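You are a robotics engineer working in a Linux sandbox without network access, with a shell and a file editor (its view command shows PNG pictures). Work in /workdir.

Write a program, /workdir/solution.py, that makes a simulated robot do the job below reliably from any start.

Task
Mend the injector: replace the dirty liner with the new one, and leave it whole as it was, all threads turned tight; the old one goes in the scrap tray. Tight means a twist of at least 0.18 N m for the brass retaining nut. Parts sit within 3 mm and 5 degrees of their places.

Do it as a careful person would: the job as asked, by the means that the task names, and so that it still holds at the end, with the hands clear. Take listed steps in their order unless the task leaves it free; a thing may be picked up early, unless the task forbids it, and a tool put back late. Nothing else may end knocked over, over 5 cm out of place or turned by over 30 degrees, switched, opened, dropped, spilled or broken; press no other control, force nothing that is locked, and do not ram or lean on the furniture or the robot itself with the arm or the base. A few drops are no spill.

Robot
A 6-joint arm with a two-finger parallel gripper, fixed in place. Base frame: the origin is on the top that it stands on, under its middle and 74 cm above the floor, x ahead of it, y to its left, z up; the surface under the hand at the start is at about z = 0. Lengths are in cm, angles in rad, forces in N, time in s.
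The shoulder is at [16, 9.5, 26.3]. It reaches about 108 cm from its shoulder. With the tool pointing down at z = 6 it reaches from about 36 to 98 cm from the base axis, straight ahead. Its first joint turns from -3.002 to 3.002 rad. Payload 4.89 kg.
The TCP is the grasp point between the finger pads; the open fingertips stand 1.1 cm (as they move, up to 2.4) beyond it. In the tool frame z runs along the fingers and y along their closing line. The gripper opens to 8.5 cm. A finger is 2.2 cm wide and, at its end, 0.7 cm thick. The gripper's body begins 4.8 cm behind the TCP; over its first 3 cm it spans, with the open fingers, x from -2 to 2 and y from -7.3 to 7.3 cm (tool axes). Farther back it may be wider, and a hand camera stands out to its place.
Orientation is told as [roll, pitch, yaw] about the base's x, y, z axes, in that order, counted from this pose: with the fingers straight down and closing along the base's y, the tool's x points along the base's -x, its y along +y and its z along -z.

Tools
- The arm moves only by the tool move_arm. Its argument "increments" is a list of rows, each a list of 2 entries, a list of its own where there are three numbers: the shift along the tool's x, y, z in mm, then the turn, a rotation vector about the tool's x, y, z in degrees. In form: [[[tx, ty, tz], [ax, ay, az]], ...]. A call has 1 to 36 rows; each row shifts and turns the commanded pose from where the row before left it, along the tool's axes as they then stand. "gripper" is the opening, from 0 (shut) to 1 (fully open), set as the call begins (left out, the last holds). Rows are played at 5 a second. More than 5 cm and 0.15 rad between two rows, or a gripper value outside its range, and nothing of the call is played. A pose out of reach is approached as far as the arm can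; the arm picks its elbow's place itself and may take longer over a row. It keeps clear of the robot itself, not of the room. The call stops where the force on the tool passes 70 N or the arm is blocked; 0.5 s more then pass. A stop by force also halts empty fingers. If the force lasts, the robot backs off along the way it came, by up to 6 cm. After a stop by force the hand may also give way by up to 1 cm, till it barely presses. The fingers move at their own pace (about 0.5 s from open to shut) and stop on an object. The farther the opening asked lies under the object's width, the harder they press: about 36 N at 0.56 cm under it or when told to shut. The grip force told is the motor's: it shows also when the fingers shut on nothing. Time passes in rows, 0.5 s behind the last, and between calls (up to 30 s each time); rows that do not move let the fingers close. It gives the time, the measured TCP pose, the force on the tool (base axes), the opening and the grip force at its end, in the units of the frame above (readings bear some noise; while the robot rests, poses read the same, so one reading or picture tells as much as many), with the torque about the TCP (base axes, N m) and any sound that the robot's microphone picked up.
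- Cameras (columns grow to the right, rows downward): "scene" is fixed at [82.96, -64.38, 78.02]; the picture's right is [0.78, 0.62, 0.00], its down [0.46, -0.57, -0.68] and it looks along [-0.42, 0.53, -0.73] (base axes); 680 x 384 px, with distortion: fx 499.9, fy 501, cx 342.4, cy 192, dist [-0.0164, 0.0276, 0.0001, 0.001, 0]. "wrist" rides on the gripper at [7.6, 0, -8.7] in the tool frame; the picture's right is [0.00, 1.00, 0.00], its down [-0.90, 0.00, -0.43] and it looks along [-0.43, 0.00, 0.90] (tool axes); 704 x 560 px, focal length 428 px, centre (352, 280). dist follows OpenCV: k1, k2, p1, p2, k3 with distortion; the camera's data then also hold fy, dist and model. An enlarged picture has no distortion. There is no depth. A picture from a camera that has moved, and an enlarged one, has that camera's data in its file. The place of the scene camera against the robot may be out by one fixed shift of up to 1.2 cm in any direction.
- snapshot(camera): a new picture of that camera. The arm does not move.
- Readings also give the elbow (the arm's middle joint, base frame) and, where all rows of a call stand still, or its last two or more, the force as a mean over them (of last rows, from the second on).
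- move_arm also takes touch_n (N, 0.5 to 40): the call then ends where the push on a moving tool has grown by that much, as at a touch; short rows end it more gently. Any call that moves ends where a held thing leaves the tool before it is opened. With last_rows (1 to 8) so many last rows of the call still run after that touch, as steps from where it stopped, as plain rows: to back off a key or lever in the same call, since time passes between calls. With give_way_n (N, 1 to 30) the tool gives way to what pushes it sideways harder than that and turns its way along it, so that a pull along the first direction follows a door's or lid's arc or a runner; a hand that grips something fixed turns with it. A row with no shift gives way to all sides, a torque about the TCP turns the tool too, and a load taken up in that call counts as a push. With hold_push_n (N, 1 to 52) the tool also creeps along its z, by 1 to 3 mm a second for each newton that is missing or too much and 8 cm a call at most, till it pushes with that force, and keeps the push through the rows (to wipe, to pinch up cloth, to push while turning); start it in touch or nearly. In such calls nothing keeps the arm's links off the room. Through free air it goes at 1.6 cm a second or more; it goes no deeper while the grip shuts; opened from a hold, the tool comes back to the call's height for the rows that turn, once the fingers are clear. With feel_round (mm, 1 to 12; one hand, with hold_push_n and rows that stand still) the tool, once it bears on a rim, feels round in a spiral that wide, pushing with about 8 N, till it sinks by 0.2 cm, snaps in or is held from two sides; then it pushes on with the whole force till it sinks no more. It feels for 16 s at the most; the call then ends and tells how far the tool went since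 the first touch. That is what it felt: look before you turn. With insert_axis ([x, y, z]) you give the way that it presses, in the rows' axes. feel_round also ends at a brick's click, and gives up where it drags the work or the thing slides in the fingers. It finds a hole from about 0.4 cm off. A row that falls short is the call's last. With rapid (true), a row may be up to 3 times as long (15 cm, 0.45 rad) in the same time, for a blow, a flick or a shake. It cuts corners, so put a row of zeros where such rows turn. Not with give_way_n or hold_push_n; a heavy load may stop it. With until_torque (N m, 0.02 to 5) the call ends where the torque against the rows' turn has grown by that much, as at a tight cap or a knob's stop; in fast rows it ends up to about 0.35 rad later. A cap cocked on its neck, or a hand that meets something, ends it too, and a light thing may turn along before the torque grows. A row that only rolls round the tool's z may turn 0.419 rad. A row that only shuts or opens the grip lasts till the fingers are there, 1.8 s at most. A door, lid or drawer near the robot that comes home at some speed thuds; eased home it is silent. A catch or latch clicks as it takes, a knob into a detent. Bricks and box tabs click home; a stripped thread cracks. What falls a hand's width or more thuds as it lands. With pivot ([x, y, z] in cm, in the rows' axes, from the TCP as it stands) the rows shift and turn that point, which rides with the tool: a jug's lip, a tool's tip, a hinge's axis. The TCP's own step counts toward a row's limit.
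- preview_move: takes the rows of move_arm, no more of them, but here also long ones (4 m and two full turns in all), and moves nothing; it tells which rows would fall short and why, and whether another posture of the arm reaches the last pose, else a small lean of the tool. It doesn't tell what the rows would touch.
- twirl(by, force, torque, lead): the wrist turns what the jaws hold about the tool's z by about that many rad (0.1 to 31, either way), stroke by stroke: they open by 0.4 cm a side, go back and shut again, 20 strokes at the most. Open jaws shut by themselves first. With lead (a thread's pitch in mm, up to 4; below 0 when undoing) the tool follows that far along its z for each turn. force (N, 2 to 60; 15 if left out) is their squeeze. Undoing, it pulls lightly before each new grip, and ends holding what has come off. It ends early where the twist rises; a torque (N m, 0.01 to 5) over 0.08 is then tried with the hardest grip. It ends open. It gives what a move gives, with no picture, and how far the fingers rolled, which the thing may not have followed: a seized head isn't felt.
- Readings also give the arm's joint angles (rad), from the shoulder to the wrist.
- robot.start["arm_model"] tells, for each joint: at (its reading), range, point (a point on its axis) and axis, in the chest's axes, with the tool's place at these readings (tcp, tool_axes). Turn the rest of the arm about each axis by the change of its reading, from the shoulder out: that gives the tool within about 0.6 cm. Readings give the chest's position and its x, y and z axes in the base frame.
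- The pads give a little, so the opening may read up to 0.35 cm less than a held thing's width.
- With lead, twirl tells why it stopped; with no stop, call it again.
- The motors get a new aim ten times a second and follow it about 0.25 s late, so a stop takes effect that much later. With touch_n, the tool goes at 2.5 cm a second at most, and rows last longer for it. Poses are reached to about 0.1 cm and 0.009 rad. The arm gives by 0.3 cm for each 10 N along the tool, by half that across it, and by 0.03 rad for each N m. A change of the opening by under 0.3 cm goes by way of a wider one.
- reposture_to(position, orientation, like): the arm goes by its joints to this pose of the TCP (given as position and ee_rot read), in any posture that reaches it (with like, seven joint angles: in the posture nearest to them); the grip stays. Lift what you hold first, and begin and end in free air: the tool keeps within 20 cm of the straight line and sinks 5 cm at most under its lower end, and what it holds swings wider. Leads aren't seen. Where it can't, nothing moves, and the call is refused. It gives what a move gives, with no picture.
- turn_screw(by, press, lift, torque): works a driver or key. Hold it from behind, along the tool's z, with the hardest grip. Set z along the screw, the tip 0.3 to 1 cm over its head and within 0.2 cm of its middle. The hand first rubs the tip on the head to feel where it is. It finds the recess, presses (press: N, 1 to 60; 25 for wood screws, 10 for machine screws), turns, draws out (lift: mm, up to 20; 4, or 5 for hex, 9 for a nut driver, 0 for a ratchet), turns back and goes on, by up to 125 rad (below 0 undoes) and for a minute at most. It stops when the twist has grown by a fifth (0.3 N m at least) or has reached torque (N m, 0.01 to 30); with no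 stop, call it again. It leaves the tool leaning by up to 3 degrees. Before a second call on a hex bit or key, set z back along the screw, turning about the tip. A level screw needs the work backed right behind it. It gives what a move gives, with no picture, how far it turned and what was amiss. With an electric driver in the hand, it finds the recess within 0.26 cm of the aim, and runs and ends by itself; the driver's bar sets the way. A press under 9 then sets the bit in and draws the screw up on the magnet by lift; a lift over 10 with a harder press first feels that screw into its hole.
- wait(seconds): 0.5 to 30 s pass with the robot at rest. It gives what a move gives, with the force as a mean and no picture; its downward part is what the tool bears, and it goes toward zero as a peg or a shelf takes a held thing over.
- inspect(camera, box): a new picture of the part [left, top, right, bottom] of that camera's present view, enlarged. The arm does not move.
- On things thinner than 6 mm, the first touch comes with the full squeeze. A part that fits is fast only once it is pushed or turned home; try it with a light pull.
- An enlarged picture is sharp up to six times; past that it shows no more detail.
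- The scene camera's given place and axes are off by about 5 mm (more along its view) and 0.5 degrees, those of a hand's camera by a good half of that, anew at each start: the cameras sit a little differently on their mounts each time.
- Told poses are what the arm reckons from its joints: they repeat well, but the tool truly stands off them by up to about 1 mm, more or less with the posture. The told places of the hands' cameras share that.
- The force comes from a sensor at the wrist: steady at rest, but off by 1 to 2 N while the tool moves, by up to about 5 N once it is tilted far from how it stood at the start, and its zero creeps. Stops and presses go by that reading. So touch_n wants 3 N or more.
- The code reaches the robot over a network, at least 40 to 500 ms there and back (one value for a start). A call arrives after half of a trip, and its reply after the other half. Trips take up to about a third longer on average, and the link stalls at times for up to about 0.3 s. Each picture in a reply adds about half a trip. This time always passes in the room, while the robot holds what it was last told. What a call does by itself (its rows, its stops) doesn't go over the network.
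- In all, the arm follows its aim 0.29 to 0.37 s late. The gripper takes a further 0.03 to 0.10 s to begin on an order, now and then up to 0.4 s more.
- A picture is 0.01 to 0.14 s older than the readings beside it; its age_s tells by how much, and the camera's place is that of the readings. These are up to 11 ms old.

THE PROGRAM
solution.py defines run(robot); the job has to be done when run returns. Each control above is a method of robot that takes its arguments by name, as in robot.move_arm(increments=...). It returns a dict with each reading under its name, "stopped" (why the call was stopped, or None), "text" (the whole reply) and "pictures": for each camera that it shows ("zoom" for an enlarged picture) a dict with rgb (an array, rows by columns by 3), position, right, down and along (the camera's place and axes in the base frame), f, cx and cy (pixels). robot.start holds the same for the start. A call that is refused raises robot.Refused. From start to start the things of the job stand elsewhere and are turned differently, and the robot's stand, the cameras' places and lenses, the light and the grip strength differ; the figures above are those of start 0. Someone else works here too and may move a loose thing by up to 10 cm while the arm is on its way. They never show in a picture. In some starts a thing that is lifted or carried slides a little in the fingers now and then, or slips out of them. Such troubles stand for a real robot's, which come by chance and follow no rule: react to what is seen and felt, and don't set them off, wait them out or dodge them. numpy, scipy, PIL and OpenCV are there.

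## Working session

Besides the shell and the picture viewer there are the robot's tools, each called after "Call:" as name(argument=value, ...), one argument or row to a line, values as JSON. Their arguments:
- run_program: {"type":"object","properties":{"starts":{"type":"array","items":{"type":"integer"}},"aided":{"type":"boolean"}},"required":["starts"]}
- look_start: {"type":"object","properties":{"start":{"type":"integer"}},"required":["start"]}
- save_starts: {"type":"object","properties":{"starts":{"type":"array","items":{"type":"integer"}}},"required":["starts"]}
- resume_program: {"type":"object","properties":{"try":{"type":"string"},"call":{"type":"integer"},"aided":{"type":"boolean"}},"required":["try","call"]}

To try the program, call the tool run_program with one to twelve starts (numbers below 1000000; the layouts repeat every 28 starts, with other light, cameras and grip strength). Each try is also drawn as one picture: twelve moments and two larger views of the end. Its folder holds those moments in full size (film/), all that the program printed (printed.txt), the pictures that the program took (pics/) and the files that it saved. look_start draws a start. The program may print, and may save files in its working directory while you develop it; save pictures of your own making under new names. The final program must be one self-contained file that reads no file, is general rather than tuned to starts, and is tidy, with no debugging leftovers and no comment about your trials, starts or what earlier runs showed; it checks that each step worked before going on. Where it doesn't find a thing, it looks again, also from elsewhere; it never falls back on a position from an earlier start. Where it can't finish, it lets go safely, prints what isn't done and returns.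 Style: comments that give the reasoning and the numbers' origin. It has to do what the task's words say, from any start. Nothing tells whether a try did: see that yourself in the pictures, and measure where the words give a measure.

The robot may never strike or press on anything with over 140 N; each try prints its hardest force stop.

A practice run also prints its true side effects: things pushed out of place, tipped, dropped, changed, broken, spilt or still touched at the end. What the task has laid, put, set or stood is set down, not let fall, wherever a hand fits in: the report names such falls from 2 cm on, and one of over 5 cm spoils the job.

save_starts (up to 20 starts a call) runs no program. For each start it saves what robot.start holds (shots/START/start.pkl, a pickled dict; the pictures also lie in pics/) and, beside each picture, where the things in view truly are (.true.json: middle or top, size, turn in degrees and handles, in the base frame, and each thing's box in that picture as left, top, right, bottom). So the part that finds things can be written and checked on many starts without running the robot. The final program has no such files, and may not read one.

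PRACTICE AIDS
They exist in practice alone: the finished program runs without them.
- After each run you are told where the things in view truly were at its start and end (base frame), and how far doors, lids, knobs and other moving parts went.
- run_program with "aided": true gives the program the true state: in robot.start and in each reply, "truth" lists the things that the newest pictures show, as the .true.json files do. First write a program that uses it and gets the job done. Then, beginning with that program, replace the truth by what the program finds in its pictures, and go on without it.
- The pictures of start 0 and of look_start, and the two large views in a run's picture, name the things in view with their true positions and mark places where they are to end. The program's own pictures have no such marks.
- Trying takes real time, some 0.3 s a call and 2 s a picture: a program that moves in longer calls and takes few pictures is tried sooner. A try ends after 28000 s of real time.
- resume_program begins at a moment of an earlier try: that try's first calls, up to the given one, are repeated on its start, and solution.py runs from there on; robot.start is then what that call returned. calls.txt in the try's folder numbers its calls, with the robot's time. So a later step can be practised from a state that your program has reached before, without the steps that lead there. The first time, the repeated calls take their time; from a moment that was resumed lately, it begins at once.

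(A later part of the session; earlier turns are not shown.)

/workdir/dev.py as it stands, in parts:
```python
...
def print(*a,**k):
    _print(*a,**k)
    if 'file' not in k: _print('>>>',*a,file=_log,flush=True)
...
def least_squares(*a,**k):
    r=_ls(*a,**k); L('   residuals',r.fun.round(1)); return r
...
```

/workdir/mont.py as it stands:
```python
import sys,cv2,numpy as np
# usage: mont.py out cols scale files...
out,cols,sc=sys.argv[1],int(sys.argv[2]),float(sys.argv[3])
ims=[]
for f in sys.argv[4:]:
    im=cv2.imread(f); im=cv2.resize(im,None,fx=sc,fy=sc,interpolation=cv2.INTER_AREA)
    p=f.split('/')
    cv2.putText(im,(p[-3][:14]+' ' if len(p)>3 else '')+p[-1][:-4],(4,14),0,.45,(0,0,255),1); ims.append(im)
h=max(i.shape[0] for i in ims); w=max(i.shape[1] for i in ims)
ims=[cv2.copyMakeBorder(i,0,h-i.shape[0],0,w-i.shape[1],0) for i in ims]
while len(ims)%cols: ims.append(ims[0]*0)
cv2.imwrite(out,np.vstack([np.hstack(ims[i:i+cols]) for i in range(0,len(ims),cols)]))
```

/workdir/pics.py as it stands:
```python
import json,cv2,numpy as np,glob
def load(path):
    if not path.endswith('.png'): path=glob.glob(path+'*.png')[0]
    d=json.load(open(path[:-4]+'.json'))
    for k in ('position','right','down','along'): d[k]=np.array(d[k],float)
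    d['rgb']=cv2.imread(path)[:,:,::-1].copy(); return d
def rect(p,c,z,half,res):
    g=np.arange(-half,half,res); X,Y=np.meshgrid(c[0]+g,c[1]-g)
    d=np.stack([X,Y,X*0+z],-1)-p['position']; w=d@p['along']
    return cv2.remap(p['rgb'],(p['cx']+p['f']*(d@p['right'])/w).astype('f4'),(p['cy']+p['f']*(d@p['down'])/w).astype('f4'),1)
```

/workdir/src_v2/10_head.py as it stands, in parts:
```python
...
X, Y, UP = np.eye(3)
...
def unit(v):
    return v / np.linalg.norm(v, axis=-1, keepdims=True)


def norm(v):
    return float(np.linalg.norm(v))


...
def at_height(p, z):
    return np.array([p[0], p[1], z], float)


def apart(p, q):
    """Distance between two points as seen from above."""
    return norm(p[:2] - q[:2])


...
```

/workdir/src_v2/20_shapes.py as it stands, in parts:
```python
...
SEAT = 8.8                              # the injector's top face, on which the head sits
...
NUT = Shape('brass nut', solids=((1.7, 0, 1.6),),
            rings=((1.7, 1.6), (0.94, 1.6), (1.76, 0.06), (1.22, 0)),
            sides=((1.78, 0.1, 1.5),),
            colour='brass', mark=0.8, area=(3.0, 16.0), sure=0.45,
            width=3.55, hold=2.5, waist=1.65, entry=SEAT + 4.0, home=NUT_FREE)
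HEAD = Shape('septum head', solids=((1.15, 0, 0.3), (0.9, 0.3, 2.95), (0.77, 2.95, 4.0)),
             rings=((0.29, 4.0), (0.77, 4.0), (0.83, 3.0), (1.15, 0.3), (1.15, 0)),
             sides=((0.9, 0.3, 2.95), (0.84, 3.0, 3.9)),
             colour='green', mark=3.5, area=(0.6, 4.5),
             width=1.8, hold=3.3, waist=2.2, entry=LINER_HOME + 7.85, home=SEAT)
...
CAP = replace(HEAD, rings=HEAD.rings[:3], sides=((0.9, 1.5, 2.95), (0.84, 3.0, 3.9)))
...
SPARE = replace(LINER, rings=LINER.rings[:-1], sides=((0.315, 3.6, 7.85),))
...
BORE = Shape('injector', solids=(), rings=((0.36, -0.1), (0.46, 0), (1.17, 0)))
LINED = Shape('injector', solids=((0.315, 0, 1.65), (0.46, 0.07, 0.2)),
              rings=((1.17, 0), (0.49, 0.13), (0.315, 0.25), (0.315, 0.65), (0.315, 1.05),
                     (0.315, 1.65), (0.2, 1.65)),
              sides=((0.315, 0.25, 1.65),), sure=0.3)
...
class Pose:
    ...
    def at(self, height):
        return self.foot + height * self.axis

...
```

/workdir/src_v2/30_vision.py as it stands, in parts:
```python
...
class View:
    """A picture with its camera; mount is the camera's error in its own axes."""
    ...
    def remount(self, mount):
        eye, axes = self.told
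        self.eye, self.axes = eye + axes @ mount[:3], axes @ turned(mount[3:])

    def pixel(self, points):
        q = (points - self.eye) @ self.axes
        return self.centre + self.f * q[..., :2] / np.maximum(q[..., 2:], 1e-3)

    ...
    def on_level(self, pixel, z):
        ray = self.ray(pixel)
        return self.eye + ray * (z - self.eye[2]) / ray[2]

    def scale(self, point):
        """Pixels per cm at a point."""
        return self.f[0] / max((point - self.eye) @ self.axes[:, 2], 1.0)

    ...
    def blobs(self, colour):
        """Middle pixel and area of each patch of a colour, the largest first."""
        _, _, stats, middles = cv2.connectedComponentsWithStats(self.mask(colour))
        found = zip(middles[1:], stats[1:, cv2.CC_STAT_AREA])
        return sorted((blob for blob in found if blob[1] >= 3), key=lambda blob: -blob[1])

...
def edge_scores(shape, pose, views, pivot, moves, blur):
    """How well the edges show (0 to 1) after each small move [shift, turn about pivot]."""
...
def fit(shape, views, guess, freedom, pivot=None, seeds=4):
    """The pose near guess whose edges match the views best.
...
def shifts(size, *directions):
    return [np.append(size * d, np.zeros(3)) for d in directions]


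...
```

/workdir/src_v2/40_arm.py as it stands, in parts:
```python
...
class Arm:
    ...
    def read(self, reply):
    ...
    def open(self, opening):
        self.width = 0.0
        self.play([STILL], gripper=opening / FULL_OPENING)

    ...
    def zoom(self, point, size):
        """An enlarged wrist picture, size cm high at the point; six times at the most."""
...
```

View /workdir/start0/pics/000_scene.png

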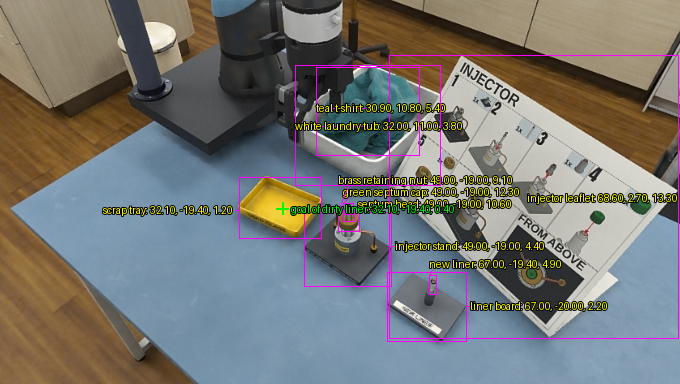

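```bash
cd /workdir && ls runs/014_start3 runs | head -60; ls runs/014_start3/pics | grep png | tr '\n' ' '; cat runs/014_start3/printed.txt; for f in runs/014_start3/*.txt runs/014_start3/*.json; do echo $f; wc $f; done; cat mock.py | head -120
```

```text
runs:
003_start0
004_start0
005_start0
006_start0
007_start0
008_start0
009_start0
010_start0
011_start0
011_start4
012_start0
012_start13
012_start3
012_start4
013_start1
013_start13
013_start2
013_start3
013_start5
013_start6
013_start7
013_start8
014_start1
014_start13
014_start2
014_start3
014_start5
014_start6

runs/014_start3:
calls.txt
film
film.png
log.txt
pics
printed.txt
solution.py
000_scene.png 000_wrist.png 002_scene.png 004_wrist.png 007_zoom.png 009_zoom.png 012_zoom.png 014_zoom.png 017_zoom.png 019_zoom.png 020_wrist.png 024_zoom.png 036_zoom.png 080_zoom.png 091_zoom.png 103_zoom.png 111_zoom.png 122_zoom.png 128_zoom.png 139_wrist.png 146_zoom.png 151_zoom.png 163_zoom.png 170_zoom.png 171_zoom.png 186_zoom.png 191_zoom.png 203_zoom.png 210_zoom.png 211_zoom.png 224_zoom.png 229_zoom.png 243_zoom.png 250_zoom.png 251_zoom.png 307_zoom.png 308_zoom.png The nut is tight at 0.49 N m.
The injector is mended.
runs/014_start3/calls.txt
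 271 1084 5616 runs/014_start3/calls.txt
runs/014_start3/log.txt
  322  6774 40437 runs/014_start3/log.txt
runs/014_start3/printed.txt
 2 12 54 runs/014_start3/printed.txt
runs/014_start3/*.json
# offline logic test: kinematic mock, vision replaced by truth
import sys,glob
exec(''.join(open(f).read() for f in sorted(glob.glob('src/[0-9]*.py'))))
np.set_printoptions(precision=2,suppress=True)
class Ref(Exception): pass
class W:
    Refused=Ref
    def __init__(s,seed,slip):
        s.rng=np.random.default_rng(seed); s.slip=slip
        s.p=np.array([43.,-20,29]); s.R=DOWN.copy(); s.gap=8.5; s.j6=bearing(s.p); s.seat=np.array([49.,-25,SEAT]); s.t=0
        s.slabs={STAND:(at_height(s.seat,0),0.),BOARD:(np.array([67.,-26,0]),.1),TRAY:(np.array([30.,-25,0]),.2)}
        s.parts={NUT:Pose(at_height(s.seat,NUT_TIGHT),UP),HEAD:Pose(s.seat,UP),OLD_LINER:Pose(at_height(s.seat,LINER_HOME),UP),LINER:Pose(np.array([67,-25.4,1.]),UP)}
        s.held=None; s.turn=0; s.tz=0; s.start=s.reply(); s.start['pictures']={'wrist':s.pic()}; s.calls=0; s.slips=0
    def pic(s):
        A=s.R@CAMERA_AXES
        return dict(rgb=np.full((56,70,3),(90,120,160),np.uint8),f=10,cx=35,cy=28,position=s.p+s.R@CAMERA,right=A[:,0],down=A[:,1],along=A[:,2])
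    def reply(s,stopped=None):
        return {'position':s.p.copy(),'ee_rot':Rotation.from_matrix(s.R@DOWN).as_euler('xyz'),'contact_force':[0,0,0],'wrist_torque':[0,0,s.tz],'finger_gap':s.gap,'joint angles':[s.j6],'stopped':stopped,'text':''}
    def snapshot(s,camera): return {'pictures':{camera:s.pic()}}
    def inspect(s,camera,box): return {'pictures':{'zoom':s.pic()}}
    def preview_move(s,increments):
        assert len(increments)<=36; return {'text':''}
    def floor(s,p): return max([k.floor for k,(m,y) in s.slabs.items() if k.outside(p-m,y)<0],default=0)
    def low(s,sh,po):
        r=(sh.width/2)*norm(po.axis[:2]); return min(po.foot[2],po.at(sh.length)[2])-r
    def drop(s,rand):
        sh=s.held; po=s.parts[sh]; s.held=None; s.tz=0
        if apart(po.foot,s.seat)<.5 and po.axis[2]>.95 and po.foot[2]<sh.entry+.2:
            s.parts[sh]=Pose(at_height(s.seat,sh.home if sh is not NUT else min(po.foot[2],NUT_FREE)),UP); return
        c=po.at(sh.length/2); ax=po.axis
        if rand:
            while True:
                c=po.at(sh.length/2)+s.rng.normal(size=3)*4
                if apart(c,s.seat)>(6 if sh.width<1 else 4.5): break
            ax=heading(s.rng.uniform(0,7))
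            if sh is NUT: ax=[UP,-UP,ax][s.rng.integers(3)]
            if sh is HEAD: ax=[UP,ax,ax][s.rng.integers(3)]
        else:
            fall=s.low(sh,po)-s.floor(c)
            if fall>.3: print('   FALL',sh.name,fall)
        if abs(ax[2])>.95: ax=np.sign(ax[2])*UP; z=sh.length/2
        else: ax=unit(at_height(ax,0)); z=sh.width/2+.1*(sh is not NUT)
        s.parts[sh]=Pose(at_height(c,s.floor(c)+z)-ax*sh.length/2,ax)
        if rand: print('   slip',sh.name,s.parts[sh].foot,ax)
    def move_arm(s,increments,gripper=None,touch_n=None,until_torque=None):
        s.calls+=1; assert 1<=len(increments)<=36
        if gripper is not None:
            assert 0<=gripper<=1; g=gripper*8.5
            if s.held and g>s.held.width: s.drop(False)
            if not s.held:
                before,s.gap=s.gap,g
                for sh,po in sorted(s.parts.items(),key=lambda kv:-kv[0].width):
                    q=po.seen_from(s.p,s.R); tip=fingertips(sh.width)
                    cov=[z for z in np.arange(0,sh.length,.05) if abs(q.at(z)[0])<1.1 and tip-3.8<q.at(z)[2]<tip and abs(q.at(z)[1])<.8]
                    if cov and g<sh.width<before:
                        s.held=sh; s.gap=sh.width; s.q=q
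                        if sh.width<1 and min(cov)<6.55 and max(cov)>6.1: print('   ORING',min(cov),max(cov))
                        if len(cov)<12 or (sh is HEAD and min(cov)<.4): print('   POOR GRIP',sh.name,min(cov),max(cov))
                        break
        for d,r in increments:
            d=np.array(d)/10; r=np.radians(r)
            assert norm(d)<=5 and norm(r)<=(.419 if norm(r[:2])<1e-6 else .15),(d,r)
            n=int(norm(d)/.05)+1 if touch_n else 1; dw=s.R@d/n; s.t+=max(.2,norm(d)/2.5 if touch_n else 0)
            for _ in range(n):
                p0,R0=s.p,s.R; s.p=s.p+dw; s.R=s.R@turned(r/n)
                dj=wrap(bearing(s.p)-yaw_of(s.R)-s.j6); s.j6+=dj; assert abs(s.j6)<3.05,s.j6
                tip=s.p[2]+lowest(s.R,s.gap).min()
                hit=tip<s.floor(s.p+s.R[:,2]*2)-.02
                if hit and not touch_n: print('   HAND HITS',tip)
                if s.held:
                    sh=s.held; po=s.q.carried_by(s.p,s.R); on=apart(po.foot,s.seat)<.3 and po.axis[2]>.95 and po.foot[2]<sh.entry
                    if on and sh is NUT and po.foot[2]<NUT_FREE+.15:
                        if norm(r)>.01:
                            s.turn=min(s.turn-dj,19.5); s.tz=max(-s.turn*1.7,0) if dj>0 else 0
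                            if until_torque and s.tz>until_torque: return s.reply('torque')
                        if s.turn<19.4 and dw[2]>0 and touch_n: hit=True
                        if dw[2]<0 and touch_n and po.foot[2]<NUT_FREE: hit=True
                    elif on: hit|=po.foot[2]<sh.home and dw[2]<0
                    elif s.low(sh,po)<s.floor(po.foot)-.02 and dw[2]<0: hit=True
                    if not(hit and touch_n): s.parts[sh]=po
                    if not on and s.low(sh,po)>3 and s.rng.random()<s.slip/n and s.slips<3:
                        s.slips+=1; s.drop(True); s.gap=max(sh.width-.7,0); return s.reply('left')
                if hit and touch_n: s.p,s.R=p0,R0; return s.reply('touch')
        s.t+=.7; return s.reply()
base={'brass nut':NUT,'septum head':HEAD,'new liner':LINER,'dirty liner':OLD_LINER}
def standing(shape,view,foot):
    po=w.parts[base[shape.name]] if shape.name in base else Pose(w.seat,UP)
    return Pose(po.foot.copy(),UP,.6) if po.axis[2]>.99 and norm(po.foot-foot)<2.5 else None
def fit(shape,views,guess,freedom,pivot=None,seeds=4): 
    po=w.parts[base[shape.name]] if shape.name in base else guess; return Pose(po.foot.copy(),po.axis.copy(),.6)
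def any_pose(shape,views,*a): return fit(shape,views,None,None)
def candidates(shape,a,b): return [w.parts[shape].at(shape.mark)]
def spot_injector(view): return w.seat.copy()
def spot_slab(view,slab,near,least): return w.slabs[slab]
View.bare=lambda s:np.ones(s.rgb.shape[:2],np.float32)
if __name__=='__main__':
  for seed in range(int(sys.argv[1]),int(sys.argv[2])):
    w=W(seed,float(sys.argv[3])); print('--',seed); run(w)
    ok=[apart(w.parts[k].foot,w.seat)<.3 for k in (LINER,HEAD,NUT)]+[TRAY.outside(w.parts[OLD_LINER].at(3.9)-w.slabs[TRAY][0],w.slabs[TRAY][1])<0]
    print('  ',all(ok),w.calls,round(w.t))wc: 'runs/014_start3/*.json': No such file or directory
```

View /workdir/start0/pics/000_wrist.png

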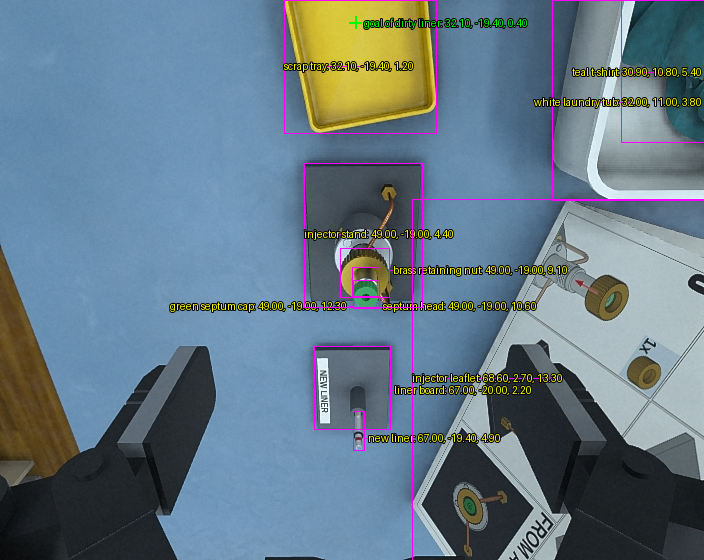

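```bash
cd /workdir && fs=""; for s in 1 2 3 5 6 13; do d=runs/014_start$s; python3 - <<E
import re,glob
L=open('$d/log.txt').read().split('\n')
i=[k for k,l in enumerate(L) if '=== scrap_liner' in l][0]
n=sum(1 for l in L[:i] if re.match(r'  #\d+ (inspect|snapshot)',l))
f=sorted(glob.glob('$d/pics/*.png'))[2:]
print(f[n-2],f[n-1])
E
done > my/l.txt; python3 mont.py my/m.jpg 4 0.5 $(cat my/l.txt); grep -B22 '=== scrap_liner' runs/014_start1/log.txt | cut -c1-260
```

```text
  #90 t130.8 n1 d[0. 0. 0.] r[0. 0. 0.] {'gripper': 0.262} p[48.86, -29.33, 15.67] rot[0.0, -0.349, 1.431] F[-0.41, -0.17, -0.61] Tz0.04 gap2.2 gf0.1 j6 -2.436 
  #91 t133.1 n8 d[13.7  0.  37.6] r[0. 0. 0.] {'touch_n': 6} p[48.83, -29.38, 11.67] rot[0.0, -0.349, 1.431] F[-0.1, -0.2, 0.0] Tz0.06 gap2.2 gf0.1 j6 -2.436 
  #92 t134.6 n2 d[0. 0. 0.] r[0. 0. 0.] {'gripper': 0.0} p[48.84, -29.38, 11.67] rot[-0.002, -0.349, 1.431] F[0.34, -0.42, 0.4] Tz0.07 gap0.64 gf33.8 j6 -2.436 
grip -> None dirty liner grasp [2.708 0.    8.666] [-0.342  0.    -0.94 ]
  #93 inspect
    fit dirty liner Pose([ 48.87 -28.98   2.9 ],[0.   0.02 1.  ],0.23) guess [ 48.92 -28.97   2.6 ] TRUE dirty liner [48.9, -28.9, 6.5] tilt 0 yaw 0.0
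see_grasp dirty liner [2.624 0.046 8.379] [-0.36   0.    -0.933] 0.23
  #94 t138.5 n14 d[-23.    0.  -62.9] r[0. 0. 0.] {'touch_n': 7} p[48.82, -29.42, 18.34] rot[0.0, -0.349, 1.431] F[-0.7, -0.8, -0.7] Tz0.03 gap0.64 gf33.7 j6 -2.436 
  #97 t139.6 n1 d[-2.4  0.  -6.7] r[0. 0. 0.] {} p[48.81, -29.38, 19.07] rot[0.0, -0.349, 1.431] F[-0.1, 0.1, -0.4] Tz0.04 gap0.64 gf33.6 j6 -2.436 
  #98 t147.5 n36 d[132.2 -32.4  17.5] r[-45.  69. 178.] {} p[24.67, -29.47, 19.08] rot[-0.002, 0.849, -1.984] F[0.5, -0.4, 0.1] Tz0.14 gap0.64 gf34.2 j6 0.251 
  #99 t148.8 n3 d[ -6.2 -17.5  -7.6] r[-13.   6.  10.] {} p[22.71, -29.48, 19.1] rot[-0.003, 0.951, -2.269] F[-0.1, -0.7, 0.0] Tz0.08 gap0.64 gf33.6 j6 0.298 
  #100 t149.9 n2 d[-48.5   0.   34.6] r[0. 0. 0.] {} p[22.67, -29.47, 13.15] rot[-0.002, 0.949, -2.267] F[-0.6, -0.9, 0.1] Tz0.07 gap0.64 gf34.4 j6 0.297 
  #101 snapshot
spot_slab -> None stand TRUE injector stand [49.0, -28.9, 4.4] tilt 0 yaw 0.0
spot_slab -> None liner board TRUE liner board [68.4, -30.8, 2.2] tilt 0 yaw -26.0
spot_slab -> ([ 26.16 -25.1    0.  ],0.35) scrap tray TRUE scrap tray [25.7, -25.7, 1.2] tilt 0 yaw 21.0
  #103 t154.8 n3 d[-68.3   0.   48.9] r[0. 0. 0.] {'touch_n': 10.0} p[22.75, -29.47, 4.74] rot[-0.004, 0.949, -2.267] F[-0.6, -0.5, 0.9] Tz0.03 gap0.64 gf33.7 j6 0.298 
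  #104 t157.1 n10 d[-15.9   0.   11.4] r[0. 0. 0.] {'touch_n': 3} p[22.69, -29.55, 3.52] rot[-0.004, 0.949, -2.267] F[-0.6, -1.2, -0.1] Tz0.08 gap0.64 gf33.8 j6 0.298 ['stopped in row 8: the force on the tool changed by as much as was asked; the commanded pose
  #105 t158.2 n2 d[0. 0. 0.] r[0. 0. 0.] {} p[22.69, -29.55, 3.53] rot[-0.004, 0.949, -2.269] F[-0.57, -1.28, -0.08] Tz0.07 gap0.64 gf33.9 j6 0.298 
  #106 t159.3 n1 d[0. 0. 0.] r[0. 0. 0.] {'gripper': 0.262} p[22.7, -29.55, 3.52] rot[-0.004, 0.949, -2.269] F[-0.71, -1.21, -0.02] Tz0.05 gap2.2 gf0.1 j6 0.298 
  #107 t160.4 n2 d[ 16.3   0.  -51.6] r[0. 0. 0.] {} p[20.59, -31.97, 7.89] rot[-0.002, 0.948, -2.267] F[-0.3, -0.6, -0.2] Tz0.04 gap2.2 gf0.1 j6 0.276 
  #108 inspect
=== scrap_liner -> None 
```

View /workdir/my/m.jpg

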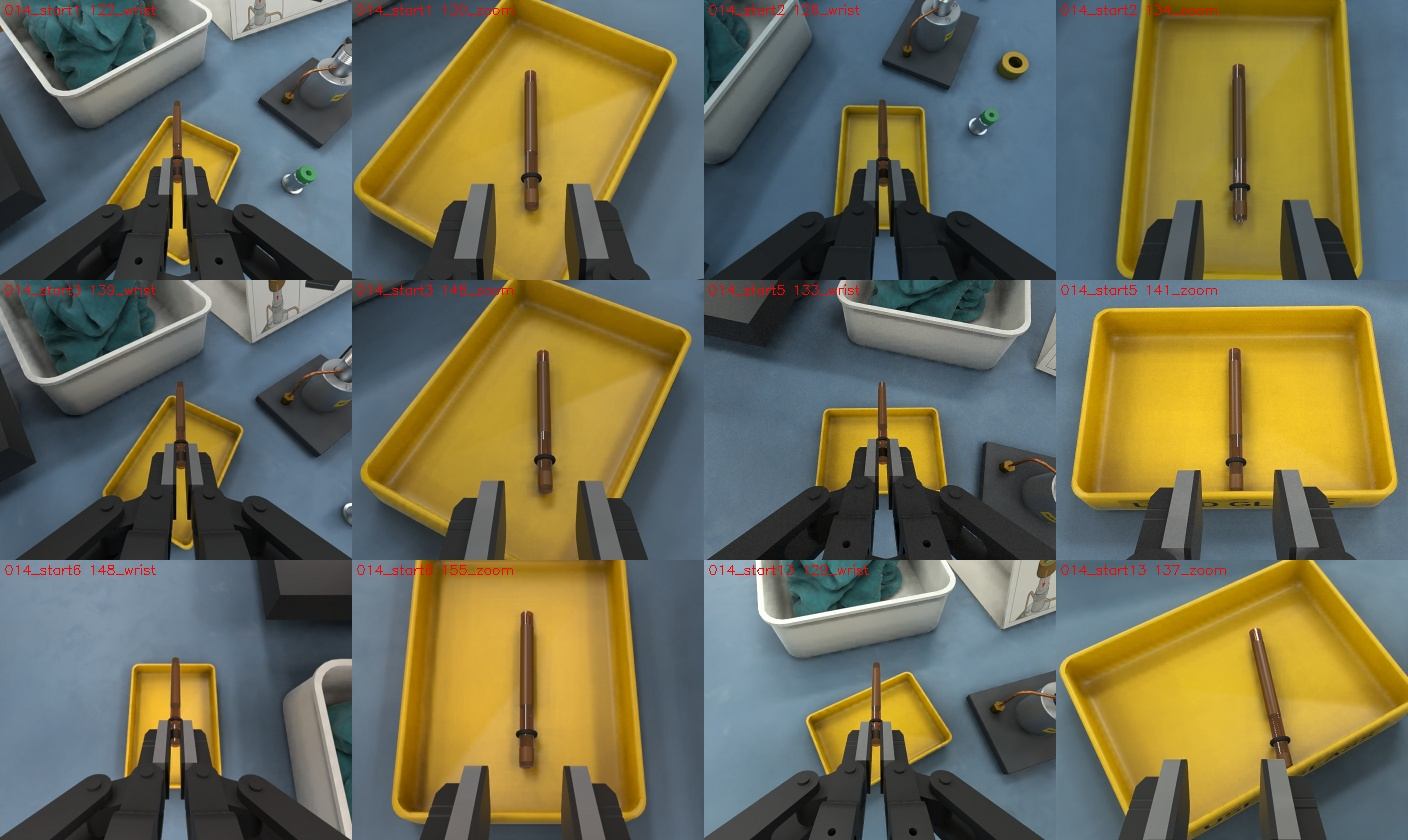

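```bash
cd /workdir && grep -E 'fit|resid|calib|>>>' runs/014_start6/log.txt | head -17 | cut -c1-200; python3 mont.py my/m.jpg 6 0.33 $(ls runs/014_start6/pics/*zoom.png | head -12); cat xlib.py | head -40
```

```text
    fit septum head Pose([ 48.88 -34.14   8.8 ],[0. 0. 1.],0.46) guess [ 48.87 -34.17   8.8 ] TRUE septum head [49.0, -34.0, 10.6] tilt 0 yaw 0.0
    fit septum head Pose([ 49.02 -34.     8.8 ],[0. 0. 1.],0.38) guess [ 48.96 -34.     8.8 ] TRUE septum head [49.0, -34.0, 10.6] tilt 0 yaw 0.0
    fit septum head Pose([ 49.13 -33.91   8.8 ],[0. 0. 1.],0.41) guess [ 49.07 -33.91   8.8 ] TRUE septum head [49.0, -34.0, 10.6] tilt 0 yaw 0.0
    fit septum head Pose([ 49.57 -33.43   8.8 ],[0. 0. 1.],0.39) guess [ 49.06 -33.82   8.8 ] TRUE septum head [49.0, -34.0, 10.6] tilt 0 yaw 0.0
    fit septum head Pose([ 49.28 -33.82   8.8 ],[0. 0. 1.],0.41) guess [ 49.32 -33.83   8.8 ] TRUE septum head [49.0, -34.0, 10.6] tilt 0 yaw 0.0
    fit septum head Pose([ 49.25 -33.67   8.8 ],[0. 0. 1.],0.49) guess [ 49.26 -33.65   8.8 ] TRUE septum head [49.0, -34.0, 10.6] tilt 0 yaw 0.0
   residuals [ -2.7   3.6   0.1   1.5  -1.9  -9.   -2.1   5.8   6.3  -2.5   0.2   0.6  -1.1   2.4   1.4   5.3   4.9 -11.1   0.2]
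>>> While finding the things: the views of the cap disagree.
    fit septum head Pose([ 48.87 -34.15   8.8 ],[0. 0. 1.],0.46) guess [ 48.86 -34.18   8.8 ] TRUE septum head [49.0, -34.0, 10.6] tilt 0 yaw 0.0
    fit septum head Pose([ 49.01 -33.98   8.8 ],[0. 0. 1.],0.37) guess [ 48.94 -33.99   8.8 ] TRUE septum head [49.0, -34.0, 10.6] tilt 0 yaw 0.0
    fit septum head Pose([ 49.11 -33.87   8.8 ],[0. 0. 1.],0.41) guess [ 49.06 -33.87   8.8 ] TRUE septum head [49.0, -34.0, 10.6] tilt 0 yaw 0.0
    fit septum head Pose([ 48.99 -33.81   8.8 ],[0. 0. 1.],0.40) guess [ 49.06 -33.81   8.8 ] TRUE septum head [49.0, -34.0, 10.6] tilt 0 yaw 0.0
    fit septum head Pose([ 49.28 -33.81   8.8 ],[0. 0. 1.],0.42) guess [ 49.33 -33.82   8.8 ] TRUE septum head [49.0, -34.0, 10.6] tilt 0 yaw 0.0
    fit septum head Pose([ 49.26 -33.67   8.8 ],[0. 0. 1.],0.50) guess [ 49.26 -33.66   8.8 ] TRUE septum head [49.0, -34.0, 10.6] tilt 0 yaw 0.0
   residuals [-0.9  3.3  4.4 -0.7 -6.   1.   1.3 -1.1  0.4 -1.8  0.8 -0.7  0.3  0.1  2.1 -1.5 -0.8  0.2  0.3]
calibrate -> None mount [ 0.1036  0.0153  0.62   -0.0075 -0.004   0.0011] seat [ 48.99 -33.88   8.8 ]
    fit septum head Pose([ 49.02 -33.94   8.8 ],[0. 0. 1.],0.56) guess [ 49.03 -33.95   8.8 ] TRUE septum head [49.0, -34.0, 10.6] tilt 0 yaw 0.0
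import numpy as np, cv2, pickle
from scipy.spatial.transform import Rotation as Rot
R0=np.diag([-1.,1.,-1.])
def down(yaw): return Rot.from_euler('z',yaw).as_matrix()@R0
class Arm:
    def __init__(s,robot):
        s.robot=robot; s.take(robot.start)
    def take(s,r):
        s.r=r; s.p=np.array(r['position'],float); s.R=Rot.from_euler('xyz',r['ee_rot']).as_matrix()@R0
        return r
    def show(s,tag=''):
        r=s.r
        print(tag,'t',r['time_s'],'p',r['position'],'rot',r['ee_rot'],'F',r.get('mean force',r['contact_force']),'T',r['wrist_torque'],'gap',r['finger_gap'],'gf',r['grasp_force'],'STOP' if r['stopped'] else '',(r['stopped'] or '')[:70])
        ex=[l for l in r['text'].split('\n') if l.split(':')[0] not in ('time_s','position','ee_rot','contact_force','mean force','wrist_torque','finger_gap','grasp_force','joint angles','elbow','chest position','chest axes',"joints allow a turn about the tool's z of")]
        ex=[l for l in ex if l!=r['stopped'] and not l.startswith('stopped')]
        if ex: print('     ',ex)
    def rows(s,p,R,step=4.,turn=.13,p0=None,Rs=None):
        p0=s.p if p0 is None else p0; Rs=s.R if Rs is None else Rs
        rv=Rot.from_matrix(Rs.T@R).as_rotvec(); d=np.array(p)-p0
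        n=max(1,int(np.ceil(max(np.linalg.norm(d)/step,np.linalg.norm(rv)/turn))))
        out=[];Rk=Rs
        for i in range(n):
            out.append([(Rk.T@d*10/n).tolist(),np.degrees(rv/n).tolist()]); Rk=Rk@Rot.from_rotvec(rv/n).as_matrix()
        return out
    def go(s,p,R=None,step=4.,tag='',**kw):
        R=s.R if R is None else R
        rows=s.rows(p,R,step)
        for i in range(0,len(rows),36):
            s.take(s.robot.move_arm(increments=rows[i:i+36],**kw))
        s.show(f'go {tag} {np.round(p,2)}'); return s.r
    def still(s,n=2,tag='still',**kw):
        s.take(s.robot.move_arm(increments=[[[0,0,0],[0,0,0]]]*n,**kw)); s.show(tag); return s.r
    def grip(s,cm,n=3): return s.still(n,f'grip {cm}',gripper=cm/8.5)
    def cam(s):
        pos=s.p+s.R@np.array([7.6,0,-8.7])
        return dict(position=pos,right=s.R@np.array([0,1.,0]),down=s.R@np.array([-.902,0,-.431]),along=s.R@np.array([-.431,0,.902]),f=427.7,cx=352.,cy=280.)
    def zoom(s,P,size,camera='wrist'):
        c=s.cam() if camera=='wrist' else s.robot.start['pictures'].get('scene') or s.scene
        W,H=(704,560) if camera=='wrist' else (680,384)
        u,v,z=proj(c,P); h=max(size*c['f']/z/2,H/12); w=h*W/H
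```

View /workdir/my/m.jpg

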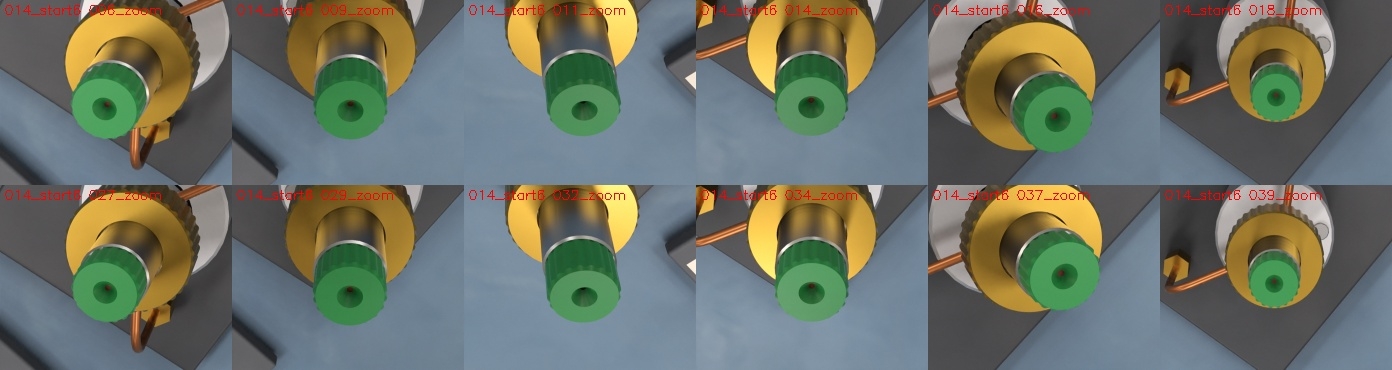

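```bash
cd /workdir && cat > t5.py <<'E'
import sys,glob,time
exec(''.join(open(f).read() for f in sorted(glob.glob('src/[0-9]*.py'))))
from pics import load
np.set_printoptions(precision=2,suppress=True,linewidth=200)
def solve(views,pixels,height,err,seat):
    def misses(v):
        s=[]
        for view,px in zip(views,pixels):
            view.remount(v[:6]); s.append((view.pixel(v[6:])-px)/view.scale(v[6:]))
        return np.concatenate([np.ravel(s)/err,v[:3]/0.3,v[3:6]/0.005,[(v[8]-SEAT-height)/0.07]])
    b=least_squares(misses,np.append(np.zeros(6),seat+height*UP),loss='soft_l1',f_scale=2); misses(b.x); return b
for d,o in [(d,0) for d in sorted(glob.glob('runs/014_*'))]+[('runs/014_start6',6)]:
    fs=sorted(glob.glob(d+'/pics/*zoom.png'))[o:o+6]; views=[View(load(f)) for f in fs]
    px=[v.blobs('green')[0][0] for v in views]; seat=at_height(views[0].on_level(px[0],12.3),SEAT)
    b=solve(views,px,3.55,0.03,seat); print(d,'blob',b.x[:3],1000*b.x[3:6],b.x[6:],np.abs(b.fun[:12]).max().round(1))
    for it in range(2):
        seat=at_height(b.x[6:],SEAT)
        caps=[fit(CAP,[v],Pose(seat,UP),shifts(0.06,X,Y)+shifts(0.1,unit(v.eye-seat-3.7*UP)),seeds=2) for v in views]
        b=solve(views,[v.pixel(c.at(3.7)) for v,c in zip(views,caps)],3.7,0.01,seat)
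        print('      edge',b.x[:3],1000*b.x[3:6],b.x[6:],b.fun[:12].round(1),np.array([c.score for c in caps]),np.array([c.foot[2] for c in caps]))
E
python3 t5.py; grep -h 'calibrate ->' runs/014_*/log.txt
```

```text
runs/014_start1 blob [-0.09  0.22 -0.46] [ 4.31 -1.14  0.51] [ 48.96 -29.    12.33] 0.4
      edge [-0.08  0.21 -0.42] [ 5.48 -1.19  0.29] [ 48.96 -29.    12.48] [ 0.4  0.  -0.4  0.2 -0.2 -0.3  0.1  0.4  0.6 -0.3 -0.4  0. ] [0.63 0.66 0.69 0.69 0.65 0.63] [9.01 8.94 8.94 8.96 8.99 8.99]
      edge [-0.09  0.21 -0.42] [ 5.55 -1.17  0.22] [ 48.96 -29.    12.48] [ 0.4  0.  -0.4  0.2 -0.2 -0.3  0.1  0.4  0.6 -0.3 -0.4  0. ] [0.64 0.66 0.7  0.7  0.66 0.64] [8.99 8.9  8.9  8.92 8.96 8.97]
runs/014_start13 blob [ 0.22 -0.08 -0.34] [-4.51  2.6  -1.07] [ 51.08 -20.96  12.34] 0.6
      edge [ 0.2  -0.15 -0.36] [-6.3   3.61 -1.18] [ 51.09 -20.96  12.49] [-0.6  0.2  0.1  0.7 -0.3 -2.2 -0.5  0.4  1.4 -0.4  0.   0.6] [0.63 0.64 0.64 0.65 0.63 0.61] [9.05 8.96 8.95 8.94 9.02 8.96]
      edge [ 0.2  -0.15 -0.36] [-6.29  3.56 -1.08] [ 51.09 -20.96  12.49] [-0.6  0.2  0.1  0.7 -0.3 -2.2 -0.5  0.4  1.4 -0.4  0.   0.6] [0.63 0.64 0.64 0.65 0.63 0.61] [9.05 8.96 8.96 8.94 9.02 8.97]
runs/014_start2 blob [-0.19  0.18  0.26] [2.28 0.66 2.99] [ 48.97 -29.08  12.36] 0.6
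      edge [-0.19  0.16  0.32] [2.99 0.32 4.28] [ 48.96 -29.08  12.51] [ 0.6  1.2  0.1 -0.9 -1.2  0.4  0.1 -0.   0.7 -0.1 -0.4 -0.6] [0.61 0.58 0.66 0.63 0.59 0.55] [9.05 9.02 8.99 9.03 9.04 9.04]
      edge [-0.19  0.16  0.32] [3.01 0.3  4.39] [ 48.96 -29.08  12.51] [ 0.6  1.2  0.1 -0.9 -1.2  0.4  0.1 -0.   0.6 -0.  -0.4 -0.6] [0.62 0.58 0.67 0.64 0.6  0.56] [9.01 8.97 8.94 8.98 9.01 9.02]
runs/014_start3 blob [-0.25 -0.05  0.2 ] [ 1.81 -4.   -1.36] [24.02 44.05 12.36] 0.5
      edge [-0.24 -0.07  0.25] [ 2.5  -4.71 -1.53] [24.01 44.05 12.51] [-0.2 -0.2  0.3  0.7 -0.5 -0.3  0.4  0.  -0.2 -0.5  0.1  0.3] [0.63 0.66 0.67 0.64 0.65 0.61] [8.99 8.96 8.96 8.98 9.01 9.01]
      edge [-0.24 -0.07  0.25] [ 2.51 -4.63 -1.61] [24.01 44.05 12.51] [-0.2 -0.2  0.4  0.7 -0.5 -0.2  0.4  0.  -0.2 -0.5  0.2  0.2] [0.64 0.66 0.68 0.65 0.66 0.61] [8.96 8.92 8.91 8.93 8.97 8.98]
runs/014_start5 blob [-0.19  0.12 -0.45] [-1.84  1.99  2.87] [ 48.98 -29.03  12.33] 0.7
      edge [-0.2   0.06 -0.45] [-3.21  2.02  4.9 ] [ 48.98 -29.04  12.48] [ 1.6 -0.9 -1.2  1.6 -0.7 -0.3  0.5  0.2  0.8 -1.7 -0.9  1.1] [0.61 0.63 0.7  0.68 0.65 0.63] [9.01 8.95 8.92 8.94 8.96 8.99]
      edge [-0.2   0.06 -0.45] [-3.22  1.97  4.98] [ 48.98 -29.04  12.48] [ 1.6 -0.9 -1.2  1.6 -0.7 -0.3  0.5  0.2  0.9 -1.7 -0.9  1.1] [0.61 0.63 0.7  0.68 0.65 0.63] [9.   8.93 8.91 8.93 8.96 8.99]
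runs/014_start6 blob [0.02 0.11 0.59] [-4.61  0.39 -1.33] [ 49.   -33.9   12.37] 0.6
      edge [0.02 0.07 0.65] [-5.1   0.27 -1.14] [ 49.   -33.9   12.52] [-2.3  0.6  1.8 -0.3 -0.  -0.4 -0.5 -0.3 -0.5  0.6  1.3 -0.2] [0.64 0.62 0.67 0.67 0.63 0.6 ] [9.02 8.99 8.97 9.02 9.03 9.05]
      edge [0.02 0.07 0.65] [-5.12  0.22 -0.99] [ 49.   -33.9   12.52] [-2.2  0.6  1.8 -0.3 -0.  -0.4 -0.5 -0.3 -0.4  0.6  1.3 -0.2] [0.65 0.63 0.68 0.68 0.63 0.6 ] [8.99 8.94 8.92 8.98 8.99 9.03]
runs/014_start6 blob [0.02 0.11 0.58] [-5.07  0.22 -1.23] [ 49.   -33.89  12.37] 0.6
      edge [0.02 0.06 0.63] [-5.95 -0.17 -0.83] [ 48.99 -33.89  12.52] [-0.3  1.3  1.8 -0.9 -1.7  1.   0.3 -0.6 -0.4 -0.1  0.4 -0.5] [0.63 0.61 0.68 0.68 0.63 0.6 ] [9.01 9.02 8.96 9.04 9.06 9.05]
      edge [0.02 0.06 0.63] [-5.95 -0.15 -0.76] [ 48.99 -33.89  12.52] [-0.3  1.3  1.8 -0.9 -1.7  1.   0.3 -0.6 -0.4 -0.1  0.5 -0.5] [0.64 0.62 0.68 0.69 0.64 0.61] [8.98 8.97 8.92 8.99 9.01 9.02]
calibrate -> None mount [-0.0816  0.199  -0.4073  0.0054 -0.0014  0.0002] seat [ 48.96 -29.     8.8 ]
calibrate -> None mount [ 0.2061 -0.1534 -0.3435 -0.0062  0.0035 -0.0012] seat [ 51.09 -20.96   8.8 ]
calibrate -> None mount [-0.1788  0.1661  0.3094  0.003  -0.0001  0.0046] seat [ 48.97 -29.08   8.8 ]
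calibrate -> None mount [-0.2365 -0.0689  0.2428  0.0023 -0.0049 -0.0012] seat [24.02 44.05  8.8 ]
calibrate -> None mount [-0.1989  0.0506 -0.4327 -0.0032  0.0021  0.0046] seat [ 48.97 -29.04   8.8 ]
calibrate -> None mount [ 0.1036  0.0153  0.62   -0.0075 -0.004   0.0011] seat [ 48.99 -33.88   8.8 ]
```

```bash
cd /workdir && cat > t6.py <<'E'
import sys,glob,time,re
exec(''.join(open(f).read() for f in sorted(glob.glob('src/[0-9]*.py'))))
from pics import load
np.set_printoptions(precision=2,suppress=True,linewidth=200)
V={'septum head':dict(CAP=CAP,HEAD=HEAD),'injector':dict(BORE=BORE,LINED=LINED),'brass nut':dict(NUT=NUT),'new liner':dict(SPARE=SPARE)}
def cases(d):
    fs=sorted(glob.glob(d+'/pics/*.png'))[2:]; n=-1; mount=None; L=open(d+'/log.txt').read().split('\n')
    for i,l in enumerate(L):
        if re.match(r'  #\d+ (inspect|snapshot)',l): n+=1
        m=re.match(r'calibrate -> None mount \[(.*?)\]',l)
        if m: mount=np.array(m[1].split(),float)
        m=re.match(r'    fit (.*) Pose\(\[(.*?)\],\[(.*?)\],(.*?)\) guess \[(.*?)\]',l)
        if m and mount is not None and not L[i+1].startswith('see_grasp') and m[1] in V:
            yield m[1],View(load(fs[n]),mount),np.array(m[2].split(),float),float(m[4]),np.array(m[5].split(),float),fs[n]
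if __name__=='__main__':
  res={}
  for d in sorted(glob.glob('runs/014_*')):
    for name,v,foot,score,guess,f in cases(d):
        k,sh=min(V[name].items(),key=lambda kv:abs(edge_scores(kv[1],Pose(foot,UP),[v],foot+kv[1].mark*UP,np.zeros((1,6)),0.015)[0]-score))
        m=foot+sh.mark*UP; s=unit(v.eye-m)
        p=fit(sh,[v],Pose(foot,UP),shifts(0.05,X,Y)+shifts(0.25,s),seeds=2)
        q=v.on_level(v.pixel(p.at(sh.mark)),m[2])
        res.setdefault(k,[]).append([score,p.score,100*(p.foot-foot)@s/norm(v.eye-m),10*apart(q,foot)])
  for k,r in res.items():
    r=np.array(r); print(k,len(r),'mean',r.mean(0),'sd',r.std(0),'min',r.min(0),'max',r.max(0))
E
python3 t6.py
```

```text
CAP 12 mean [0.6  0.63 1.29 0.05] sd [0.05 0.05 0.28 0.03] min [0.5  0.54 0.75 0.01] max [0.68 0.7  1.68 0.09]
HEAD 24 mean [0.48 0.5  1.4  0.06] sd [0.04 0.04 0.58 0.03] min [0.41 0.41 0.06 0.01] max [0.58 0.6  2.5  0.12]
LINED 18 mean [0.58 0.59 0.71 0.06] sd [0.05 0.04 0.6  0.02] min [ 0.52  0.53 -0.09  0.02] max [0.66 0.67 1.8  0.11]
SPARE 6 mean [0.61 0.62 0.82 0.05] sd [0.03 0.03 0.29 0.02] min [0.57 0.58 0.35 0.02] max [0.66 0.67 1.17 0.08]
BORE 6 mean [0.68 0.68 0.08 0.04] sd [0.04 0.04 0.35 0.02] min [ 0.6   0.6  -0.28  0.02] max [0.72 0.72 0.65 0.07]
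NUT 12 mean [0.62 0.6  0.58 0.04] sd [0.06 0.09 0.45 0.02] min [0.48 0.42 0.08 0.  ] max [0.68 0.72 1.33 0.08]
```

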